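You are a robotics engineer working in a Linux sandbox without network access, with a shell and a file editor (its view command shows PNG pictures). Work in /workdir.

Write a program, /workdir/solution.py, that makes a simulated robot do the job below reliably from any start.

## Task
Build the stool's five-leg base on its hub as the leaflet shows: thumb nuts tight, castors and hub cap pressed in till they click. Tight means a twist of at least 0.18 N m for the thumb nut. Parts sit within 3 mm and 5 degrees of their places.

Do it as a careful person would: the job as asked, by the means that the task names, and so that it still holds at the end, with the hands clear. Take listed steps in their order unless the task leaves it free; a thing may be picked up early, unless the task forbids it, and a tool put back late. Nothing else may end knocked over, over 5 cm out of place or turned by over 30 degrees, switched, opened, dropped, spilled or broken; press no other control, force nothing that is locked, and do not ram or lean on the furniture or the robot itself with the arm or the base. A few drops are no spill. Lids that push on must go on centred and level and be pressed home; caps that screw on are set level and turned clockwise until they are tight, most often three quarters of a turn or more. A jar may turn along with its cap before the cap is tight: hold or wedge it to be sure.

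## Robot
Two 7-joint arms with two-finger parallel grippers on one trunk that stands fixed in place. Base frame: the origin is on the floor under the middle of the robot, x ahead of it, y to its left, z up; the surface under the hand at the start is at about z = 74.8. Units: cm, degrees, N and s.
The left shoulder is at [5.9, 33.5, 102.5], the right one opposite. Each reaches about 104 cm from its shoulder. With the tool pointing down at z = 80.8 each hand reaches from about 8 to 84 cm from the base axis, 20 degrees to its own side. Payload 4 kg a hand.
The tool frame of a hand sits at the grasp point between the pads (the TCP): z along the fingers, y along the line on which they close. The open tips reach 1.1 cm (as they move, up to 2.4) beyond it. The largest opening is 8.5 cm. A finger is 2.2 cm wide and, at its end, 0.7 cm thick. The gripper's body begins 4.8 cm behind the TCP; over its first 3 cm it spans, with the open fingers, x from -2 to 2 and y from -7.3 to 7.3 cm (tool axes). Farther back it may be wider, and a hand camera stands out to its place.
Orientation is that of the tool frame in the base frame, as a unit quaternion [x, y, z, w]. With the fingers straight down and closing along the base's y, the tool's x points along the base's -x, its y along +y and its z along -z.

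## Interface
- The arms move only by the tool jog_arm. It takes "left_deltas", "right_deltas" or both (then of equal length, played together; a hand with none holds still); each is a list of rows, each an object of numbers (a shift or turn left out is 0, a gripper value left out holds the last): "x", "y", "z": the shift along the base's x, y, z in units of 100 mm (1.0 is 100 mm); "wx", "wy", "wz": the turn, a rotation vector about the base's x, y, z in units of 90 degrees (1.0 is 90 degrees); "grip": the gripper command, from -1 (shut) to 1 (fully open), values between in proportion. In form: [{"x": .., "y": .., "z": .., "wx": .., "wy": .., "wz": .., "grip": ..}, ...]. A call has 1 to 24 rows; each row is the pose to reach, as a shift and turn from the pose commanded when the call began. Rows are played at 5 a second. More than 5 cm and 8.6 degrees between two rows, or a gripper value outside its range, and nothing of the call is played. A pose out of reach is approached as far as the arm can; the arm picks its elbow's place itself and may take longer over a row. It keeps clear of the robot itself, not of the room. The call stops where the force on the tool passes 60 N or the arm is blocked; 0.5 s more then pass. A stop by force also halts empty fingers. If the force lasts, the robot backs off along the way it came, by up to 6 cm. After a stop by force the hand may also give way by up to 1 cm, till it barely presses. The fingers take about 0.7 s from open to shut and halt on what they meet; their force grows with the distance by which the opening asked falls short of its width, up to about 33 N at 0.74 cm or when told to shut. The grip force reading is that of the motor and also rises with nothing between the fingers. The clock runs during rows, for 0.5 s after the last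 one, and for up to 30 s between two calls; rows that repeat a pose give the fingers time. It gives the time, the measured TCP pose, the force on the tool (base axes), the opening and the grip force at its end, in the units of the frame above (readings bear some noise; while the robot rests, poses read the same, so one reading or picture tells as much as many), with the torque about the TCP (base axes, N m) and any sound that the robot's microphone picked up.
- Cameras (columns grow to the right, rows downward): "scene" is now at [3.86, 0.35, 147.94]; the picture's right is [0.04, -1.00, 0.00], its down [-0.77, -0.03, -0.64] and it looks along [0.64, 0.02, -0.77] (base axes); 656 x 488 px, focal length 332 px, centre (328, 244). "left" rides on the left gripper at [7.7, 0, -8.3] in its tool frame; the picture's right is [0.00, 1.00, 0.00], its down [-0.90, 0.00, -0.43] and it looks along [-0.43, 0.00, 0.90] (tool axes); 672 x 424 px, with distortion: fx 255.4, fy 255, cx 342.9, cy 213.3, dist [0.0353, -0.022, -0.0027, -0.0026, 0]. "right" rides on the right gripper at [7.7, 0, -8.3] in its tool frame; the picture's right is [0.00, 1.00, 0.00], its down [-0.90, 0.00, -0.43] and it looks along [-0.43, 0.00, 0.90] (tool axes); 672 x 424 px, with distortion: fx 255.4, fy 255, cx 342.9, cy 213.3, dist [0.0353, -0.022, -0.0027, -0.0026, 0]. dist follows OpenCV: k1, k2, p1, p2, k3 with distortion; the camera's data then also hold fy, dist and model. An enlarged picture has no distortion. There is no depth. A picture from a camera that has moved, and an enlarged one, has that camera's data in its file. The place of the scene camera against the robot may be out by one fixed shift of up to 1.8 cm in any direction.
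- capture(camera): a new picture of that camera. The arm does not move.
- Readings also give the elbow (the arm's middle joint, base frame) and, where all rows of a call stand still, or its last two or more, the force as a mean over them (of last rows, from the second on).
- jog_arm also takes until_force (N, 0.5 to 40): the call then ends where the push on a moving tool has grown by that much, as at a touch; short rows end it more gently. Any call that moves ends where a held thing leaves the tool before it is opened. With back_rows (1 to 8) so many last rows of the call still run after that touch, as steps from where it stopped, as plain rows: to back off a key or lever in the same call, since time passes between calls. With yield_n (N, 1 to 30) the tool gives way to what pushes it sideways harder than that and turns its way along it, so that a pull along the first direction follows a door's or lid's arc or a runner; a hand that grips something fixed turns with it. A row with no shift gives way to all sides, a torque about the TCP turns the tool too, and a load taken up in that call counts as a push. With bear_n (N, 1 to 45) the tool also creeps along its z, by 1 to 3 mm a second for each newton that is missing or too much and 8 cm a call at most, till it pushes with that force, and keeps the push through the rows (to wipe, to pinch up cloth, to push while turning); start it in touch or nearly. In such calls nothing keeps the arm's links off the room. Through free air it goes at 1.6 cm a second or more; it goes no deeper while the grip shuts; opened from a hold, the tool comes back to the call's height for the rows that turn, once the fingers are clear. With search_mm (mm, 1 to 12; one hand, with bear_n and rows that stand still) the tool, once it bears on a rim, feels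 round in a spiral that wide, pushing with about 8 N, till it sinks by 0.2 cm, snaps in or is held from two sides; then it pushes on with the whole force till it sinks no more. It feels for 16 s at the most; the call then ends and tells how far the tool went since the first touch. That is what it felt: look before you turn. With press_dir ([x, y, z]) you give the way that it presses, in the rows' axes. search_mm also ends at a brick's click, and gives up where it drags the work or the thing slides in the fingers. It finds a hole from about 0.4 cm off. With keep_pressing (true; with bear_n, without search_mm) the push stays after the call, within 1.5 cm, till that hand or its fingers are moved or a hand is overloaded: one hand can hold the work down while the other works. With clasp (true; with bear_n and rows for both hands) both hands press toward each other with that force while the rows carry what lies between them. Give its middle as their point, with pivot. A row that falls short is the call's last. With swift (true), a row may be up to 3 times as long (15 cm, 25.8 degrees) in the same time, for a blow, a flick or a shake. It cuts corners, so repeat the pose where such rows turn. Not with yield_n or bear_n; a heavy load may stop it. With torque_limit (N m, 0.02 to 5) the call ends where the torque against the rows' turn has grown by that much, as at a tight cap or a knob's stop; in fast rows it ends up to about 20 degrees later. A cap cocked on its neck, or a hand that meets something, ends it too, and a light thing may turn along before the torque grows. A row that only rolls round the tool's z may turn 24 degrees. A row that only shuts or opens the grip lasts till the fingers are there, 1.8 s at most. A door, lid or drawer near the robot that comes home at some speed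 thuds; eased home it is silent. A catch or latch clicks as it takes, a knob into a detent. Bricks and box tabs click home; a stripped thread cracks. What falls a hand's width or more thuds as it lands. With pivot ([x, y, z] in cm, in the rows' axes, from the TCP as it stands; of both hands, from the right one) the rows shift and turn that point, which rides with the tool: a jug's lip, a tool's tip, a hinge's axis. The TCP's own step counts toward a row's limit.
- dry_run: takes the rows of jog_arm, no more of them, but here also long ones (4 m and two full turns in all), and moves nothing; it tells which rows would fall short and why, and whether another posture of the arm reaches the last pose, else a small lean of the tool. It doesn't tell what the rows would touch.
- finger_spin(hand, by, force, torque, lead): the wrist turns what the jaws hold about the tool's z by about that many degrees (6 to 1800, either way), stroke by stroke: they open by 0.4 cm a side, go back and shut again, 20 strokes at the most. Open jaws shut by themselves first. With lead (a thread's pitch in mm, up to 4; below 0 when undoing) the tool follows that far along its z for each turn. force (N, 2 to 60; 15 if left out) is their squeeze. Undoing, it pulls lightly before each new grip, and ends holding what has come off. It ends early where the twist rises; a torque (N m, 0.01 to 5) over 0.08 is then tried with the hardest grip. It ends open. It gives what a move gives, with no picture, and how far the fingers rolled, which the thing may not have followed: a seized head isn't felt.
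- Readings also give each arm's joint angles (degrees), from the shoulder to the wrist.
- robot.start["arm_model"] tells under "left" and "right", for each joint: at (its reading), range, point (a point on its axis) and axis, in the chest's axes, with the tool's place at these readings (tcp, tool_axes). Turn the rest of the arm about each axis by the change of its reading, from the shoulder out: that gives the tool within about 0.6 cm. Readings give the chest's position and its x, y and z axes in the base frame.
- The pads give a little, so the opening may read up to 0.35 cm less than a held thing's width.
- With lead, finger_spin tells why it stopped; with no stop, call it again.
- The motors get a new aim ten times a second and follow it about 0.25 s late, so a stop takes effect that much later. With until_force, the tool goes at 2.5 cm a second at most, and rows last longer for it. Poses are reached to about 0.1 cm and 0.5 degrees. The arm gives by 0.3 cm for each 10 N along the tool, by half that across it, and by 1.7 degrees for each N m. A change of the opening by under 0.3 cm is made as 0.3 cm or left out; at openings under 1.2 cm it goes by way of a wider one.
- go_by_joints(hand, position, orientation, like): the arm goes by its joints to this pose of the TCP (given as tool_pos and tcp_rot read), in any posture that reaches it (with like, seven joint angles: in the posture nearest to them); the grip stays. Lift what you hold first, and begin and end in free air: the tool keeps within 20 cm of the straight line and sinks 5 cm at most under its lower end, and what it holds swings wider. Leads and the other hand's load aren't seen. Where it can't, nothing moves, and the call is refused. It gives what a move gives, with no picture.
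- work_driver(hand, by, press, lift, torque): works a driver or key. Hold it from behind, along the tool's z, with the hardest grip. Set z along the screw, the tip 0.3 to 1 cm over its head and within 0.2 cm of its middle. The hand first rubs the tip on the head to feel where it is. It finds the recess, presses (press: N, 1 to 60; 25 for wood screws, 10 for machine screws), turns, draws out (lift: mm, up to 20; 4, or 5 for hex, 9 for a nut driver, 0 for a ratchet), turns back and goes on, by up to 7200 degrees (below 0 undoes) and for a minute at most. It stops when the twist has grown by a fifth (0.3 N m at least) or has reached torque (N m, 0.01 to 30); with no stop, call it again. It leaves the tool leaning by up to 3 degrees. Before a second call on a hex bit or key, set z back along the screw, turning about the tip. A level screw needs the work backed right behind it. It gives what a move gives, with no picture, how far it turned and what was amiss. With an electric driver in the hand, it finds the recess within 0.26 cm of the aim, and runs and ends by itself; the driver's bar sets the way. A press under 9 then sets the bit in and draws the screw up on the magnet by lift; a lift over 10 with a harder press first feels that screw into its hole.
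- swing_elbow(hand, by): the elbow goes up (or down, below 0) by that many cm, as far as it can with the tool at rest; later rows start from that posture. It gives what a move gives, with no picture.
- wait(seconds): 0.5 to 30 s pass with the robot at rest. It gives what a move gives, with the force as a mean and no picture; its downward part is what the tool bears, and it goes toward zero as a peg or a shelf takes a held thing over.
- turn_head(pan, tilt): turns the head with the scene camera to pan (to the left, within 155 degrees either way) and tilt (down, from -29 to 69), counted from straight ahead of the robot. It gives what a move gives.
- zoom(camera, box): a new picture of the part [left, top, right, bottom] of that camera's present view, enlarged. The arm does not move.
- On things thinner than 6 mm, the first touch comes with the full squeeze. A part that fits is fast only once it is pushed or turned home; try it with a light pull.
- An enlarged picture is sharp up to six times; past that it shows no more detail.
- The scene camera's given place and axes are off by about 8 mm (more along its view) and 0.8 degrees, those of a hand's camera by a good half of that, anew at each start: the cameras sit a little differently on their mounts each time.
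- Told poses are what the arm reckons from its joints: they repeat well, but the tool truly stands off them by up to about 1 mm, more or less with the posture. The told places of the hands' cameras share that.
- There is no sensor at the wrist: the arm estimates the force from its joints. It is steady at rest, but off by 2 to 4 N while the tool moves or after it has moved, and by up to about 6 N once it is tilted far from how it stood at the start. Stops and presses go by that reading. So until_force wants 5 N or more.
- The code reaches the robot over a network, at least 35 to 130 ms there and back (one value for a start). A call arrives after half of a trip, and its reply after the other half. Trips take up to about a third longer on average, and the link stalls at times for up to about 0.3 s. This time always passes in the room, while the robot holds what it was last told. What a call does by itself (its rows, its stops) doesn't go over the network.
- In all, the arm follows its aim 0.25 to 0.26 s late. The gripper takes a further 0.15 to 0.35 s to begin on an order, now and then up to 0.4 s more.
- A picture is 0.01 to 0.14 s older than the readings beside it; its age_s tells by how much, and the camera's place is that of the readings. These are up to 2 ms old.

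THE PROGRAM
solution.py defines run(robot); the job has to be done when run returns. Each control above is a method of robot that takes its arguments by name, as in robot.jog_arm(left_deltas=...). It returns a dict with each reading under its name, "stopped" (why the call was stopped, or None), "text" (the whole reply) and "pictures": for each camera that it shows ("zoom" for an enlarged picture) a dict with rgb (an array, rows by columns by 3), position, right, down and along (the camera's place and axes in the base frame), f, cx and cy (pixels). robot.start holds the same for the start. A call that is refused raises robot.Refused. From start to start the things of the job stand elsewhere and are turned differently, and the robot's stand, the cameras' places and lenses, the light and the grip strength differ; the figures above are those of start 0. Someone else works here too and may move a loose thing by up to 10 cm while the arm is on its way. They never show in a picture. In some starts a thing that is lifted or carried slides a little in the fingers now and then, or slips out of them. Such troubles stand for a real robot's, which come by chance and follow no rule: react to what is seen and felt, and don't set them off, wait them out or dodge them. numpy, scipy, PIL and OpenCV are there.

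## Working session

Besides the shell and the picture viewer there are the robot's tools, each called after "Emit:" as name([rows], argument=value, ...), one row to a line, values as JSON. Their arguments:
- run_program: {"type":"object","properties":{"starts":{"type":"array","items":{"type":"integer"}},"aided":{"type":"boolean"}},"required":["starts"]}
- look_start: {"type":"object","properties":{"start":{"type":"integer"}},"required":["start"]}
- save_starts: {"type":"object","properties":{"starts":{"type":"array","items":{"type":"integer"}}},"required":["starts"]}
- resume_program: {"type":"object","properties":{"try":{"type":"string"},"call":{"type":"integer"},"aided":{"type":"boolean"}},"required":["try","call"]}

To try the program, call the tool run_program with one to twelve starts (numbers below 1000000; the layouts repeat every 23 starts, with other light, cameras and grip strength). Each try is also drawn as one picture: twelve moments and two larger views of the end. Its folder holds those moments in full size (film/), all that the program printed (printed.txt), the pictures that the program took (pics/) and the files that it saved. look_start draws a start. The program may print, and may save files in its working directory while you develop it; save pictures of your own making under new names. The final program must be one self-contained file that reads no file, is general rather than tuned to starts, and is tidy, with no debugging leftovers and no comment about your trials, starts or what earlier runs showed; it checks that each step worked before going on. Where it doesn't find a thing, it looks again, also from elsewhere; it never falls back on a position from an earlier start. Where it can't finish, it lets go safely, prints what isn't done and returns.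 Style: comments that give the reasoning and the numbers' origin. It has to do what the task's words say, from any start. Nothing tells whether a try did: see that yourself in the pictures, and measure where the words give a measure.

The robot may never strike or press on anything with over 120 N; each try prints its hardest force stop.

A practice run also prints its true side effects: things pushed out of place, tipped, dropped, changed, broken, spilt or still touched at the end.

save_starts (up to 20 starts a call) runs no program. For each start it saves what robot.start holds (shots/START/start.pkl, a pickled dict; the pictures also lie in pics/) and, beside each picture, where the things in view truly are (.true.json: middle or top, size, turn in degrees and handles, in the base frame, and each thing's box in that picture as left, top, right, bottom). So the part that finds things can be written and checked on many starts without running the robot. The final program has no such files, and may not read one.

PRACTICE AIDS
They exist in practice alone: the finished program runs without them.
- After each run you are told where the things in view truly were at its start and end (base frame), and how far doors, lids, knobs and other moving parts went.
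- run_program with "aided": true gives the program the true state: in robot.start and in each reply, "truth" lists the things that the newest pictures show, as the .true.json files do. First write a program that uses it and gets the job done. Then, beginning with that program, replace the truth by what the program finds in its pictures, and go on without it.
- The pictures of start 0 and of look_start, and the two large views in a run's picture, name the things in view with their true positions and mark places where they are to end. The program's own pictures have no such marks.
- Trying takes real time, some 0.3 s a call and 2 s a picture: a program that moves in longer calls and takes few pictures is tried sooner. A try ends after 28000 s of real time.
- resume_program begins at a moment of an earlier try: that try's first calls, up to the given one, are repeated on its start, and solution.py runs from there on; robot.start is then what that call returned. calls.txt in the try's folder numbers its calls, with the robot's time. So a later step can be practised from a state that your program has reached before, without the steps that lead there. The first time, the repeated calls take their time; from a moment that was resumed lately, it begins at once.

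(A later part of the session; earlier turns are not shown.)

```bash
cd /workdir; cat dev/p40_scene.py
```

```text
# ----------------------------------------------------------------------------------------------
# The scene: what is known to be on the table, and finding what isn't yet
# ----------------------------------------------------------------------------------------------

SIDE = 29  # a template is this many cells wide
ROLLS = np.arange(0.0, 360, 10)
SURE = 0.55  # a wrong pose finds up to about half of its edges in a picture


def frame_along(way):
    """A pose whose z points this way."""
    return swing(EZ, way)


def square(cells, size):
    """A square grid of points in the plane z = 0, with x growing along each row."""
    steps = (np.arange(cells) - (cells - 1) / 2) * size
    x, y = np.meshgrid(steps, steps)
    return np.stack([x, y, 0 * x], -1)


class Kind:
    """A sort of thing: its shape, how many there are, and which of its axes is up when it lies flat."""

    def __init__(self, name, pieces, count, rests, round_=False, spacing=0.3):
        self.name, self.shape, self.count, self.round = name, Shape(pieces, spacing), count, round_
        self.rests = np.array(rests, float)
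        self.paints = np.unique(self.shape.paints)
        self.cell = 2 * self.shape.radius / (SIDE - 1)

    def templates(self):
        """Frames that look at the shape from all round, and where each of them sees each paint."""
        if self.round:
            frames = turn(EY, np.arange(0.0, 181, 10))
        else:
            # A spiral spreads 160 ways evenly, about 16 degrees apart.
            k = np.arange(160) + 0.5
            frames = turn(EZ, 137.508 * k) @ turn(EY, np.degrees(np.arccos(1 - k / 80)))
        grid, far, seen = square(SIDE, self.cell).reshape(-1, 3), 40 * self.shape.radius, []
        for frame in frames[:, :3, :3]:
            face = self.shape.cast(self.shape.middle - far * frame[:, 2], (grid + far * EZ) @ frame.T)[1]
            seen.append((face >= 0) & (self.shape.paints[face] == self.paints[:, None]))
        return frames, np.array(seen, np.float32).reshape(len(frames), -1)

    def tilt(self, T):
        """How far a pose is from lying flat."""
        return np.min([angle_between(T[..., 2, :3], rest) for rest in self.rests], 0)

    def levelled(self, T):
        rest = self.rests[np.argmax(self.rests @ T[2, :3])]
        centre = pose(carried(T, self.shape.middle))
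        return centre @ swing(T[:3, :3] @ rest, EZ) @ inverse(centre) @ T


STAND = Kind("hub", stand_pieces(), 1, [EZ], spacing=0.5)
KIT = Kind("kit", kit_pieces(), 1, [EZ], spacing=0.7)
LEAFLET = Kind("leaflet", leaflet_pieces(), 1, [EZ], spacing=1)
LEG = Kind("leg", leg_pieces(), 5, [EZ, -EZ, EY, -EY])
RING = Kind("clamp ring", ring_pieces(), 1, [EZ, -EZ], round_=True)
NUT = Kind("thumb nut", nut_pieces(), 5, [EZ, -EZ], round_=True)
# A castor lies on a wheel's face, leans by its weight in a hole (2.5 degrees), or rests on its hood and its stem.
ON_ITS_HOOD = np.array([-0.735, 0, 0.678])
CASTOR = Kind("castor", castor_pieces(), 5, [EY, -EY, (-0.044, 0, 0.999), ON_ITS_HOOD])
CAP = Kind("hub cap", cap_pieces(), 1, [EZ, -EZ], round_=True)
FIXTURES, PARTS = (STAND, KIT, LEAFLET), (LEG, RING, NUT, CASTOR, CAP)


class Thing:
    def __init__(self, kind, T):
        self.kind, self.pose = kind, T
        self.fixed = kind in FIXTURES  # also true of a part once it is in its seat
        self.score = self.colour = self.edges = 0.0  # how well it explains the picture that it was found in
        self.trust = 0.0  # in its pose: the share of its edges that a hand's camera found, or half that of the head's
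        self.seen_in = None  # the last picture that showed it there
        self.known = False  # whether its pose was found from several sides

    @property
    def likely(self):
        return self.score > 0 and self.colour > 0.2 and self.colour / 3 + self.edges > 0.6

    @property
    def centre(self):
        return carried(self.pose, self.kind.shape.middle)


class Heights:
    """A map of the top of everything. What lies under an overhang counts as filled."""

    CELL, CELLS = 0.2, 750  # enough for the table, however it is turned

    def __init__(self, scene, things):
        self.scene, self.things, self.table_height = scene, things, scene.table_height
        self.corner = scene.table.mean(0) - self.CELL * self.CELLS / 2
        self.top = np.full((self.CELLS, self.CELLS), scene.table_height, np.float32)
        # The wall is right behind the table.
        axes = turn(EZ, scene.facing)[:2, :2]
        wall = np.array([(0, -300), (300, -300), (300, 300), (0, 300)]) + ((scene.table @ axes[:, 0]).max(), 0)
        cv2.fillConvexPoly(self.top, self.cell(wall @ axes.T).astype(np.int32), 200)
        quads = np.concatenate([carried(t.pose, t.kind.shape.quads[t.kind.shape.normals @ t.pose[2, :3] > 0.01])
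                                for t in things] + [np.zeros((0, 4, 3))])
        heights, corners = quads[..., 2].max(1), np.round(16 * self.cell(quads)).astype(np.int32)
        for k in np.argsort(heights):
            cv2.fillConvexPoly(self.top, corners[k], float(heights[k]), shift=4)
        for kit in (thing for thing in things if thing.kind is KIT):
            for hole in (kit.pose @ RAIL_HOLES)[:, :3, 3]:
                cv2.circle(self.top, np.round(self.cell(hole)).astype(int).tolist(), 3, hole[2] - STEM_LENGTH, -1)
        self.grown = {0: self.top}

    def loose(self):
        """The same map without the fixed things."""
        return Heights(self.scene, [thing for thing in self.things if not thing.fixed])

    def cell(self, points):
        return (points[..., :2] - self.corner) / self.CELL

    def rise(self, points, margin=0):
        """How far the points lie under the map, with everything grown sideways by the margin (or shrunk)."""
        if margin not in self.grown:
            size = 2 * round(abs(margin) / self.CELL) + 1
            disc = cv2.getStructuringElement(cv2.MORPH_ELLIPSE, (size, size))
            self.grown[margin] = (cv2.dilate if margin > 0 else cv2.erode)(self.top, disc)
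        x, y = np.moveaxis((self.cell(points) + 0.5).astype(int), -1, 0)
        return self.grown[margin][y.clip(0, self.CELLS - 1), x.clip(0, self.CELLS - 1)] - points[..., 2]


class Scene:
    def __init__(self, bearing):
        self.bearing = bearing  # the heading from the robot to the work
        # The task's figure for the height, and the area in reach, serve till the table has been seen.
        self.table_height = 74.5
        self.table = np.array([(30, -55), (85, -55), (85, 55), (30, 55)]) @ turn(EZ, bearing)[:2, :2].T
        self.things = []
        self.ground = Heights(self, [])  # what loose things can lie on

    @property
    def facing(self):
        """The heading from the table's front edge to its back."""
        return self.bearing + wrapped(heading(self.table[1] - self.table[0]) - self.bearing, 90)

    @property
    def middle(self):
        return np.array([*self.table.mean(0), self.table_height])

    def all(self, kind):
        return [thing for thing in self.things if thing.kind is kind]

    def loose(self, kind=None):
        return [thing for thing in self.things if not thing.fixed and kind in (None, thing.kind)]

    def within_table(self, points):
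        """How far points lie inside the table's edge."""
        along = unit(np.roll(self.table, -1, 0) - self.table)
        inward = np.column_stack([-along[:, 1], along[:, 0]])
        return np.min(points[..., :2] @ inward.T - np.sum(self.table * inward, 1), -1)

    def sight(self, picture, points, without=None):
        """What should show toward these points: its distance, as a share of theirs, and its paint."""
        eye = picture.eye
        rays = points - eye
        depth = (self.table_height - eye[2]) / np.minimum(rays[:, 2], -1e-6)
        paint = np.where(self.within_table(eye + depth[:, None] * rays) > 0.3, TABLE, ROOM)
        ways = unit(rays)
        bodies = [(thing.kind.shape, thing.pose) for thing in self.things if thing is not without]
        for shape, T in bodies + ([picture.gripper] if picture.gripper else []):
            to_middle = carried(T, shape.middle) - eye
            tangent = to_middle @ to_middle - shape.radius ** 2
            near = np.flatnonzero(ways @ to_middle > (np.sqrt(tangent) if tangent > 0 else -np.inf))
            if len(near):
                far, face = shape.cast(carried(inverse(T), eye), rays[near] @ T[:3, :3])
                first = far < depth[near]
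                depth[near[first]], paint[near[first]] = far[first], shape.paints[face[first]]
        return depth, paint

    def gains(self, picture, grid, without=None):
        """Toward a grid of points: how much better each paint explains the colour than the known things do."""
        colours, focal = picture.colours(grid)
        depth, paint = (a.reshape(focal.shape) for a in self.sight(picture, grid.reshape(-1, 3), without))
        like = likeness(colours)
        # A paint that should show in the next cell will do too, as nothing is known quite exactly.
        expected = ndimage.maximum_filter(paint[..., None] == np.arange(ROOM + 1), (3, 3, 1))
        gain = like - np.where(expected, like, -9).max(-1, keepdims=True)
        gain[(focal == 0) | expected[..., PAPER:].any(-1)] = 0
        return gain, depth

    def find_table(self, picture):
        """The table's edge is the smallest rectangle round the largest patch of its colour."""
        grid = carried(turn(EZ, self.bearing), square(400, 0.5) + (60, 0, self.table_height))
        colours, focal = picture.colours(grid)
        green = ndimage.binary_opening((likeness(colours)[..., TABLE] > -0.3) & (focal > 0), iterations=2)
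        patches, count = ndimage.label(green)
        sizes = np.bincount(patches.ravel(), minlength=count + 2)[1:]
        large = np.isin(patches, 1 + np.flatnonzero(sizes > 0.1 * sizes.max()))
        if large.any():
            self.table = cv2.boxPoints(cv2.minAreaRect(grid[large][:, :2].astype(np.float32))).astype(float)

    def guesses(self, picture, kind, seed):
        """Poses of this kind of thing near the seed that its templates suggest, the best first, with their gains."""
        frames, templates = kind.templates
        for stride, span in ((2, 6), (1, 2)):
            # The grid is square to the line of sight, but laid level, which takes the perspective out of flat things.
            view = pose(seed) @ frame_along(unit(seed - picture.eye))
            size = 2 * int(0.71 * SIDE + 1.42 * stride * span) + 1
            grid = carried(view, square(size, kind.cell))
            grid -= (grid[..., 2:] - seed[2]) * view[:3, 2] / view[2, 2]
            gain = np.ascontiguousarray(self.gains(picture, grid)[0][..., kind.paints])
            side, scores = SIDE + 2 * stride * span, []
            for roll in turn(EZ, ROLLS)[:, :2, :2]:
                warp = np.column_stack([roll, (size - 1) / 2 - roll.sum(1) * (side - 1) / 2])
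                rolled = cv2.warpAffine(gain, warp, (side, side), flags=cv2.INTER_LINEAR | cv2.WARP_INVERSE_MAP)
                windows = np.lib.stride_tricks.sliding_window_view(np.atleast_3d(rolled), (SIDE, SIDE), (0, 1))
                scores.append(windows[::stride, ::stride].reshape(-1, templates.shape[1]) @ templates.T)
            scores = np.array(scores) * kind.cell ** 2
            rolls = (view @ turn(EZ, ROLLS))[:, None]
            poses = rolls @ inverse(frames)
            scores, place = scores.max(1), scores.argmax(1)
            middles = (rolls[..., :3, :3] @ square(2 * span + 1, stride * kind.cell).reshape(-1, 3, 1)[place])[..., 0]
            middles += seed - middles[..., 2:] * view[:3, 2] / view[2, 2]
            poses[..., :3, 3] = middles - poses[..., :3, :3] @ kind.shape.middle
            if kind in FIXTURES:
                # Fixtures stand upright and face the worker's side of the table.
                askew = np.abs(wrapped(heading(poses[..., :3, 0]) - self.facing))
                scores[(kind.tilt(poses) > 13) | (askew > 40)] = -np.inf
            order = np.argsort(-scores, None)
            seed = middles.reshape(-1, 3)[order[0]]
        return poses.reshape(-1, 4, 4)[order], scores.ravel()[order]

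    def rested(self, picture, kind, T, shrink=0.6):
        """The pose moved along the line of sight till its lowest points rest on the table or on something fixed."""
        way = carried(T, kind.shape.middle) - picture.eye
        points = carried(T, kind.shape.edge_points)
        points = points[points[:, 2] < points[:, 2].min() + 0.3]
        moves = (self.table_height - points[:, 2].min() + np.arange(0, 10, 0.05))[:, None] * way / way[2]
        if kind in FIXTURES:
            return pose(moves[0]) @ T
        # The map is shrunk, so that a thing that lies against a side isn't lifted onto it.
        clear = self.ground.rise(points[::2] + moves[:, None], -min(shrink, 0.2) if kind is RING else -shrink).max(1) < 0.03
        return pose(moves[np.argmax(clear)]) @ T

    def appraise(self, picture, kind, T):
        """A thing at this pose, with a score for how well it explains the picture."""
        thing, eye = Thing(kind, T), picture.eye
        thing.seen_in = picture
        grid = carried(pose(thing.centre) @ frame_along(unit(thing.centre - eye)), square(43, kind.cell / 1.4))
        gain, known = self.gains(picture, grid)
        depth, face = kind.shape.cast(carried(inverse(T), eye), (grid.reshape(-1, 3) - eye) @ T[:3, :3])
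        gain = gain.reshape(len(face), -1)[np.arange(len(face)), kind.shape.paints[face]]
        gain = gain[depth < known.ravel() + 1 / np.linalg.norm(thing.centre - eye)]
        shown, length = edge_evidence(self, picture, thing, T)
        thing.colour, thing.edges = gain.sum() / max(1, np.sum(face >= 0)), shown / length
        thing.trust = thing.edges if picture.gripper else thing.edges / 2
        # Sizes count as at the table's distance, or else a pose would gain just by being farther away.
        scale = (eye[2] - self.table_height) / (eye[2] - thing.centre[2])
        # A quarter of any edges meet some edge of the picture by chance.
        thing.score = gain.sum() * (scale * kind.cell / 1.4) ** 2 + 2 * scale * (shown - 0.25 * length)
        return thing

    def settle(self, picture, kind, T, flat):
        """The thing that comes of fitting a pose to the picture, lying flat or any way up."""
        wide = max(0.45, 2.2 * kind.cell)
        thing = Thing(kind, T)
        view, turns = frame_along(unit(thing.centre - picture.eye)), (0, 0, 10) if flat else 12
        spread = leeway((wide, wide, 0), turns) if kind in FIXTURES else leeway((wide, wide, 0.7), turns, view)
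        T = fit(self, [picture], thing, T, spread, (wide, wide, 0.7 * wide, 0.45 * wide), count=200)
        if kind is RING:
            T = T @ turn(EZ, ring_turn(picture, T))
        T = fit(self, [picture], thing, T, spread, (0.3 * wide, 0.2, 0.12), count=250)
        # One picture tells the distance only by the size; the surface under the thing tells it better.
        on_surface = min((self.rested(picture, kind, T, shrink) for shrink in (0.6, 0)), key=lambda R: abs(R[2, 3] - T[2, 3]))
        supported = abs(on_surface[2, 3] - T[2, 3]) < 0.02 * np.linalg.norm(thing.centre - picture.eye)
        thing = self.appraise(picture, kind, on_surface if supported else T)
        # Most things lie flat on something fixed, so any other pose has to be clearly better.
        thing.score *= (1 if flat else 0.93) * (1 if supported else 0.93)
        if kind is CASTOR and self.would_topple(thing.pose):
            thing.score, thing.edges, thing.trust = 0.6 * np.array([thing.score, thing.edges, thing.trust])
        return thing

    def would_topple(self, T):
        """A castor can only stand with its stem in a hole. From above it looks much the same when turned right round."""
        holes = [hole for kit in self.all(KIT) for hole in kit.pose @ RAIL_HOLES]
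        holes += [leg.pose @ shift(LEG_LENGTH) for leg in self.all(LEG)]
        stem = carried(T, STEM_MIDDLE)
        return angle_between(T[:3, 2], EZ) < 40 and all(np.linalg.norm(stem[:2] - hole[:2, 3]) > 1 for hole in holes)

    def identify(self, picture, seed, kinds):
        """The thing of one of these kinds that best explains what shows at the seed, or None."""
        guesses = {kind: self.guesses(picture, kind, seed) for kind in kinds}
        top = max(scores[0] for _, scores in guesses.values())
        best = None
        for flat, (kind, (poses, scores)) in itertools.product((True, False), guesses.items()):
            if not flat and (kind in FIXTURES or (best and best.edges > 0.75)):
                continue
            left = poses[(scores > max((0.5 if flat else 0.75) * top, 1)) & (kind.tilt(poses) < (16 if flat else 180))]
            for _ in range(6 if kind is LEG and flat else 4):
                if len(left):
                    guess = self.rested(picture, kind, kind.levelled(left[0]) if flat else left[0])
                    best = best_of([best, self.settle(picture, kind, guess, flat)])
                    left = left[turned_apart(kind, left, left[0]) > (12 if kind in FIXTURES else 30)]
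        return best

    def search(self, picture, kinds, centre, radius):
        """Adds the things of these kinds that show within the radius and that aren't known yet."""
        size, widest = (0.4, 4) if kinds is PARTS else (1.0, 20)
        grid = square(2 * int(radius / size), size) + (*centre[:2], self.table_height + 2)
        tried = self.within_table(grid) < -3
        gain, misses = None, 0
        while misses < 10:
            missing = self.missing(kinds)
            if not missing:
                return
            if gain is None:
                gain = self.gains(picture, grid)[0].clip(0)
            strength = [ndimage.gaussian_filter(gain[..., kind.paints].max(-1), min(kind.shape.radius, widest) / 4 / size)
                        for kind in missing]
            strongest = np.max(strength, 0) * ~tried
            at = np.unravel_index(np.argmax(strongest), tried.shape)
            if strongest[at] < 0.9:
                return
            thing = self.identify(picture, grid[at], [k for k, s in zip(missing, strength) if s[at] > 0.5 * strongest[at]])
            tried |= np.linalg.norm(grid - grid[at], axis=-1) < 4 * size
            if thing is None:
                misses += 1
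                continue
            if thing.edges < 0.4 and kinds is PARTS:
                # The seed may have been on the thing's rim: try again from its middle, at the seed's height.
                seed = thing.centre + (thing.centre - picture.eye) * (grid[at][2] - thing.centre[2]) / (thing.centre - picture.eye)[2]
                thing = best_of([thing, self.identify(picture, seed, [thing.kind])])
            self.things.append(thing)
            gain = None

    def in_view(self, picture, thing):
        """The share of a thing that the picture would show."""
        points = carried(thing.pose, thing.kind.shape.corners)
        return np.mean((picture.colours(points)[1] > 0) & (self.sight(picture, points, thing)[0] > 0.97))

    def fit_to_all(self, pictures, kind, T, reaches):
        """The thing that comes of fitting a pose to several pictures together."""
        thing = Thing(kind, fit(self, pictures, Thing(kind, T), T, leeway(1, 15), reaches, count=200))
        each = [self.appraise(picture, kind, thing.pose) for picture in pictures]
        thing.score, thing.trust = np.mean([(one.score, one.trust) for one in each], 0)
        return thing

    def cross_check(self, pictures, thing):
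        """Gives a loose thing the pose that best explains pictures from several sides."""
        def best_fit(poses, reaches):
            return max((self.fit_to_all(pictures, thing.kind, T, reaches) for T in poses), key=lambda one: one.score)

        self.things.remove(thing)
        readings = [thing] + [self.identify(picture, thing.centre, [thing.kind]) for picture in pictures]
        best = best_fit([one.pose for one in readings if one], (1.5, 1, 0.6, 0.3, 0.15))
        if thing.kind is CASTOR:
            # Its wheels look the same however it is turned about its axle, so every such turn is tried.
            turns = turn(EZ, [[0.0], [180]]) @ turn(EY, np.arange(0.0, 360, 30))
            best = best_fit(best.pose @ turns.reshape(-1, 4, 4), (1, 0.6, 0.3, 0.15))
        best = best_fit([best.pose], (0.3, 0.2, 0.12))
        best.known = best.trust > 0.4
        self.things.append(best)

    def still_there(self, picture, thing):
        """Whether the picture agrees with a pose that is well known. A hand's camera may correct it a little."""
        T = fit(self, [picture], thing, thing.pose, leeway(0.15, 0.5), (0.5, 0.3, 0.15))
        agrees = np.divide(*edge_evidence(self, picture, thing, T)) > 0.4
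        if agrees and picture.gripper:
            thing.pose = T
        return agrees

    def reconsider(self, picture, thing):
        """Fits a loose thing anew, or forgets it if the picture shows that it isn't there."""
        thing.known = thing.known and self.still_there(picture, thing)
        if thing.known:
            return
        self.things.remove(thing)
        kind = thing.kind
        fits = [self.settle(picture, kind, kind.levelled(thing.pose), True)] if kind.tilt(thing.pose) < 8 else []
        if not fits or fits[0].edges < 0.8:
            fits.append(self.settle(picture, kind, thing.pose, False))
        # Against the room, or against things of its own colour, only the edges can tell that it is still there.
        same = best_of(fits) or next((other for other in fits if other.edges > 0.65), None)
        agrees = same and np.linalg.norm(same.centre - thing.centre) < 0.8 and turned_apart(kind, same.pose, thing.pose) < 12
        # Some sides of a part tell little about its pose, and such a view doesn't overrule a better one at once.
        if agrees and thing.trust >= SURE:
            same.score *= 1.3
        best = same if same and same.edges > 0.7 else best_of([same, self.identify(picture, thing.centre, [kind])])
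        if best and (best.trust >= min(SURE, thing.trust) or np.linalg.norm(best.centre - thing.centre) > 2.5):
            thing = best
        elif agrees:
            thing.seen_in = picture
        elif best or self.appraise(picture, kind, thing.pose).colour > 0.8:
            thing.trust *= 0.7
        else:
            return
        self.things.append(thing)

    def refresh(self, picture, centre, radius):
        """Brings what is known of the loose things within the radius up to date."""
        self.ground = Heights(self, [thing for thing in self.things if thing.fixed])
        for thing in sorted(self.loose(), key=lambda thing: np.linalg.norm(thing.centre - picture.eye)):
            if np.linalg.norm((thing.centre - centre)[:2]) < radius and self.in_view(picture, thing) > 0.55:
                self.reconsider(picture, thing)
        # A thing that somebody has moved is up to 10 cm away.
        self.search(picture, PARTS, centre, radius + 10)

    def missing(self, kinds):
        return [kind for kind in kinds if len(self.all(kind)) < kind.count]


def best_of(things):
    return max((thing for thing in things if thing and thing.likely), key=lambda thing: thing.score, default=None)


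def turned_apart(kind, poses, T):
    """By how many degrees poses of a kind differ from T in a way that matters."""
    if kind.round:
        return angle_between(poses[..., :3, 2], T[:3, 2])
    return np.linalg.norm(step_of(inverse(T) @ poses)[..., 3:], axis=-1)


def ring_turn(picture, T):
    """By how much the ring has to be turned for its holes to lie where the plate shows five spots."""
    radii = np.array([(STUD_CIRCLE + step, 0, RING_PLATE) for step in (-0.7, 0, 0.7)])
    colours, focal = picture.colours(carried(T @ turn(EZ, np.arange(360.0)), radii))
    spots = np.min([np.abs(colours[:, 1] - colours[:, k]).sum(1) for k in (0, 2)], 0) * (focal > 0).all(1)
    return np.argmax(ndimage.uniform_filter1d(np.sqrt(spots).reshape(5, 72).sum(0), 7, mode="wrap"))
```

```bash
cd /workdir; cat dev/p50_robot.py
```

```text
# ----------------------------------------------------------------------------------------------
# The arms
# ----------------------------------------------------------------------------------------------

SHOULDER = np.array([5.9, 33.5, 102.5])  # the left one, from the task's text
UPPER_ARM, FOREARM, HAND = 42.1, 31.4, 31.0  # from the arm's model; the hand runs from the wrist to the TCP
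HAND_CAMERA, HAND_CAMERA_WAY = np.array([7.7, 0, -8.3]), np.array([-0.43, 0, 0.9])  # in the tool frame, from the task's text
GIVE = 0.03  # cm per N along the tool, from the task's text
# Beside the table and out of the head's view of it; the joint angles follow from the arm's model, with the elbow up.
PARKING, PARKED_JOINTS = np.array([30, 73, 99, 0, 0, 0, -10.0]), [-59, 24, 0, 87, 0, 69, 69]
HOVER = 8.0  # this far back along the fingers, the hand camera has the grasp point in the middle of its picture

Posture = collections.namedtuple("Posture", "stretch bend twist roll azimuth room reach slant")


class Setback(Exception):
    """A step went otherwise than planned."""


def tool_pose(coordinates):
    """The tool's pose from seven numbers: position, lean from upright as a rotation vector, and the camera's heading."""
    coordinates = np.asarray(coordinates, float)
    return nudge(coordinates[..., :6]) @ turn(EZ, coordinates[..., 6]) @ turn(EX, 180)


def tool_coordinates(T):
    lean = swing(-EZ, T[:3, 2])
    return np.array([*T[:3, 3], *step_of(lean)[3:], heading((inverse(lean) @ T)[:3, 0])])


def lean_of(T):
    return angle_between(T[..., :3, 2], -EZ)


def in_steps(corners, length, degrees=7.5):
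    """Tool poses along straight lines through these coordinates, the first left out, at most so far apart."""
    steps = []
    for a, b in zip(corners, corners[1:]):
        turning = np.linalg.norm((b - a)[3:6]) + abs((b - a)[6])
        count = int(max(np.linalg.norm((b - a)[:3]) / length, turning / degrees)) + 1
        steps.extend(np.linspace(a, b, count + 1)[1:])
    return tool_pose(steps)


@functools.lru_cache(None)
def gripper_points(closed, opened):
    """Points on the fingers, as they stand at both openings, and points on the rest of the hand."""
    def thinned(pieces, spacing):
        shape = Shape(pieces, spacing)
        points = np.vstack([pieces[0][0].reshape(-1, 3), pieces[1][0].reshape(-1, 3), shape.corners, shape.edge_points])
        return points[np.unique(np.round(points / spacing), axis=0, return_index=True)[1]]

    return np.vstack([thinned(finger_pieces(opening), 0.7) for opening in {closed, opened}]), thinned(body_pieces(), 2.0)


def headroom(heights, T, closed, opened, margin):
    """How far the gripper stays above the map at tool poses T, with the margin to the sides."""
    fingers, body = gripper_points(round(closed, 1), round(opened, 1))
    return -np.maximum(heights.rise(carried(T, fingers), margin).max(-1), heights.rise(carried(T, body), 1.0).max(-1) + 0.6)


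class Link:
    """Passes calls to the robot and keeps its newest readings."""

    def __init__(self, robot):
        self.robot, self.readings, self.sounds = robot, robot.start, []

    def call(self, control, **arguments):
        try:
            reply = getattr(self.robot, control)(**arguments)
        except self.robot.Refused as refusal:
            raise Setback(f"{control} was refused: {refusal}") from refusal
        if "left_tool_pos" in reply:
            self.readings = reply
        self.sounds.append(str(reply.get("heard", "")))
        return reply

    def has_clicked(self):
        return any("snap" in sound or "click" in sound for sound in self.sounds)

    def picture(self, camera, boxes, **known):
        """A whole picture, and enlarged parts of it. boxes(picture) gives their corners in pixels."""
        picture = Picture(camera, self.call("capture", camera=camera.name)["pictures"][camera.name], **known)
        size = np.array(picture.tiles[0][1].shape[1::-1], float)
        for low, high in boxes(picture):
            # A zoom keeps the picture's proportions, and shows no more detail beyond six times.
            half = size / 2 * np.clip(np.max((high - low) / size), 1 / 6, 0.9)
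            middle = np.clip((low + high) / 2, half, size - half)
            reply = self.call("zoom", camera=camera.name, box=[*map(float, middle - half), *map(float, middle + half)])
            picture.add(reply["pictures"]["zoom"])
        return picture


class Arm:
    def __init__(self, link, name, bearing):
        self.link, self.name, self.camera = link, name, Camera(name)
        self.side = 1 if name == "left" else -1
        self.shoulder = SHOULDER * (1, self.side, 1)
        self.gripping = False
        self.offset = np.zeros(3)  # makes the told places of the two arms agree
        # If the work lies to this arm's side, it parks that much farther round.
        farther = max(0, self.side * bearing)
        self.parking = (pose(self.shoulder) @ turn(EZ, self.side * farther) @ pose(-self.shoulder)
                        @ tool_pose(PARKING * (1, self.side, 1, 1, 1, 1, self.side)))
        self.parked_joints = [PARKED_JOINTS[0] - farther, *PARKED_JOINTS[1:]]

    def reading(self, what):
        return self.link.readings[f"{self.name}_{what}"]

    @property
    def tool(self):
        return pose(self.reading("tool_pos") + self.offset, Rotation.from_quat(self.reading("tcp_rot")).as_matrix())

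    @property
    def opening(self):
        return self.reading("grip_width")

    @property
    def holds_something(self):
        return self.gripping and self.opening > 0.9

    def posture(self, T):
        """How the arm would stand for these tool poses, with its elbow up and, as it likes it, a little outward."""
        x, z = T[..., :3, 0], T[..., :3, 2]
        line = T[..., :3, 3] - HAND * z - self.shoulder
        stretch, along = np.linalg.norm(line, axis=-1, keepdims=True), unit(line)
        up = unit(EZ - along * along[..., 2:])
        foot = (UPPER_ARM ** 2 - FOREARM ** 2 + stretch ** 2) / (2 * stretch)
        aside = unit(up + 0.15 * self.side * np.cross(up, along))
        elbow = foot * along + np.sqrt(np.maximum(UPPER_ARM ** 2 - foot ** 2, 1)) * aside
        forearm = line - elbow
        hinge = unit(np.cross(forearm, z))
        roll = np.degrees(np.arctan2(np.sum(x * hinge, -1), np.sum(x * np.cross(z, hinge), -1)))
        twist = angle_between(hinge, np.cross(elbow, forearm))
        # The wrist's room is its distance from the line between the shoulders.
        wrist = line + self.shoulder
        room = np.hypot(wrist[..., 0] - SHOULDER[0], np.maximum(np.abs(wrist[..., 1]) - SHOULDER[1], 0))
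        # The upper arm's slant is counted from upright, toward the wrist.
        level = line * (1, 1, 0)
        slant = 90 - angle_between(elbow, level)
        return Posture(stretch[..., 0], angle_between(forearm, z), twist, roll, heading(line), room, level, slant)

    def strain(self, T):
        """A cost that grows toward the ends of the joints' ranges, and is infinite beyond them."""
        p = self.posture(T)
        # Each entry: a value, where it begins to be awkward, and where it ends. The hard ends keep a little
        # inside the arm's model: elbow 2 to 145 degrees, wrist bend 117, last joint 175. With the upper arm
        # upright the first and third joints are in line, and wind up against each other.
        ranges = [(p.stretch, 66, 72.3), (-p.stretch, -33, -25.3), (p.bend, 95, 112), (p.twist, 60, 140),
                  (np.abs(p.roll), 110, 150), (-p.room, -17, -9), (-p.slant, -18, -4)]
        shares = np.array([np.maximum(0, (value - easy) / (end - easy)) for value, easy, end in ranges])
        return np.where(shares.max(0) > 1, np.inf, (shares ** 2).sum(0) + np.maximum(0, 25 - p.bend) / 25)

    def route(self, start, target, heights, load=np.zeros((0, 3)), roll=None):
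        """The corners of a way that lifts the gripper and its load just enough to clear everything."""
        a, b = tool_coordinates(start), tool_coordinates(target)
        # The last joint can't pass its stop, so the hand may have to turn the long way round.
        now, then = self.posture(start), self.posture(target)
        expected = then.roll - (now.roll if roll is None else roll) + wrapped(then.azimuth - now.azimuth)
        b[6] = a[6] + expected + wrapped(b[6] - a[6] - expected)
        count = int(max(np.linalg.norm((b - a)[:3]) / 2.5, np.linalg.norm((b - a)[3:]) / 7)) + 1
        line = np.linspace(a, b, count + 1)
        if count > 1:
            # The wrist goes round the shoulder, not over it; 42 cm out the upper arm slants by about 20 degrees.
            reach = self.posture(tool_pose(line)).reach
            radius = np.linalg.norm(reach, axis=1)
            line[:, :3] += unit(reach) * np.maximum(0, np.linspace(*np.minimum(radius[[0, -1]], 42), count + 1) - radius)[:, None]
            points = carried(tool_pose(line), np.vstack([*gripper_points(4.0, 8.5), load]))
            rise = heights.rise(points, 1.6)
            # The wall is no thing to go over. Any loose thing that isn't on the map is under 6 cm high.
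            rise = np.maximum(np.where(rise < 50, rise, 0) + 1.5, heights.table_height + 6 - points[..., 2])
            need = ndimage.maximum_filter1d(line[:, 2] + rise.max(1), 3)
            line[:, 2] = np.maximum(line[:, 2], np.minimum(np.maximum.accumulate(need), np.maximum.accumulate(need[::-1])[::-1]))
        corners = np.vstack([a, line, b])
        return corners[np.append(True, np.abs(np.diff(corners, axis=0)).max(1) > 0)]

    @property
    def roll(self):
        return -self.side * self.reading("joint angles")[6]

    def rows(self, start, poses):
        shifts = (poses[:, :3, 3] - start[:3, 3]) / 10
        turns = step_of(poses @ inverse(start))[:, 3:] / 90
        return [dict(zip(("x", "y", "z", "wx", "wy", "wz"), map(float, row))) for row in np.hstack([shifts, turns])]

    def jog(self, rows, **options):
        reply = self.link.call("jog_arm", **{f"{self.name}_deltas": rows}, **options)
        if "left the tool" in (reply["stopped"] or ""):
            self.gripping = False
            raise Setback("a part slipped out of the fingers")
        return reply

    def play(self, poses, **options):
        """Moves through the poses, and tells whether that went to the end."""
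        start = self.tool
        # 23 rows turn by less than half a turn, so that their rotation vectors don't jump.
        for part in np.array_split(poses, (len(poses) + 22) // 23):
            if self.jog(self.rows(start, part), **options)["stopped"]:
                return False
            start = part[-1]
        return True

    def is_at(self, target, length, degrees):
        return bool(are_near(self.tool, target, length, degrees))

    def move(self, target, step=1.5, **options):
        """Goes straight to a pose nearby, and tells whether it got there."""
        a, b = tool_coordinates(self.tool), tool_coordinates(target)
        b[6] = a[6] + wrapped(b[6] - a[6])
        return self.play(in_steps([a, b], step, 5), **options) and self.is_at(target, 0.5, 3)

    def move_exactly(self, target):
        """A second move takes out what the first one has left over."""
        return self.move(target) and (self.is_at(target, 0.025, 0.2) or self.move(target))

    def travel(self, target, heights, load=np.zeros((0, 3))):
        corners = self.route(self.tool, target, heights, load, self.roll)
        if len(corners) > 1 and not (self.play(in_steps(corners, 3.0)) and self.is_at(target, 0.7, 3)):
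            raise Setback(f"the {self.name} arm fell short of a pose")

    def can_follow(self, targets, heights):
        """Asks the robot whether it would reach these poses one after the other."""
        corners = [tool_coordinates(self.tool)]
        for k, target in enumerate(targets):
            route = self.route(targets[k - 1] if k else self.tool, target, heights, roll=None if k else self.roll)
            route[:, 6] += 360 * np.round((corners[-1][6] - route[0, 6]) / 360)
            corners.extend(route[np.unique(np.linspace(0, len(route) - 1, 7).round().astype(int))[1:]])
        rows = self.rows(self.tool, tool_pose(corners[1:]))
        return not any("short" in key for key in self.link.call("dry_run", **{f"{self.name}_deltas": rows}))

    def push(self, force, **options):
        """Presses down, and then takes the push off again."""
        self.jog([{}] * (1 if options else 7), bear_n=force, press_dir=[0, 0, -1], **options)
        self.jog([{"z": GIVE * float(np.clip(self.reading("force")[2], 0, force)) / 10}])

    def grip(self, opening):
        """Sets the fingers' opening; 0 is the hardest grip."""
        self.gripping = opening == 0
        self.jog([{"grip": float(min(opening / 4.25 - 1, 1))}])

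    def look(self, scene, point, radius):
        """A picture from where the hand is, with what lies within the radius of the point enlarged."""
        def boxes(picture):
            middle = picture.pixels(picture.slopes(point))
            half = picture.tiles[0][0]["f"] * radius / np.linalg.norm(point - picture.eye)
            return [(middle - half, middle + half)]

        gripper = gripper_shape(round(self.opening, 1)), self.tool
        picture = self.link.picture(self.camera, boxes, offset=self.offset, gripper=gripper)
        picture.set_balance(scene)
        return picture

    def viewpoints(self, point, distance, heights):
        """Tool poses in reach and in free air from which the camera looks at the point, with their strains."""
        leans = np.vstack([np.zeros(3)] + [carried(turn(EZ, np.arange(0.0, 360, 45)), lean * EX) for lean in (20, 35)])
        poses = tool_pose([[*point, *lean, yaw] for lean in leans for yaw in range(0, 360, 30)])
        poses = poses @ pose(-HAND_CAMERA - distance * HAND_CAMERA_WAY)
        strain = self.strain(poses) + lean_of(poses) / 40
        good = np.isfinite(strain) & (headroom(heights, poses, 8.5, 8.5, 1.6) > 3)
        return poses[good], strain[good]

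    @property
    def is_wound_up(self):
        """Whether the shoulder has flipped over or the elbow has drifted far aside, which the planner doesn't count on."""
        first, second, third = self.reading("joint angles")[:3]
        return abs(first) > 125 or second < 0 or abs(third) > 90

    def raise_elbow(self, tolerance):
        """The elbow drifts aside as the arm works, which uses up the last joint's range. The planner counts on it being up."""
        if abs(wrapped(self.roll - self.posture(self.tool).roll)) > tolerance:
            self.link.call("swing_elbow", hand=self.name, by=15)

    def park(self, heights):
        if self.is_at(self.parking, 1, 5) and not self.is_wound_up:
            return
        try:
            self.travel(self.parking, heights)
        except Setback:
            self.move(shift(z=max(0, heights.table_height + 30 - self.tool[2, 3])) @ self.tool)
        if self.is_wound_up or not self.is_at(self.parking, 1, 5):
            self.link.call("go_by_joints", hand=self.name, position=(self.parking[:3, 3] - self.offset).tolist(),
                           orientation=Rotation.from_matrix(self.parking[:3, :3]).as_quat().tolist(), like=self.parked_joints)
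        else:
            self.raise_elbow(8)
```

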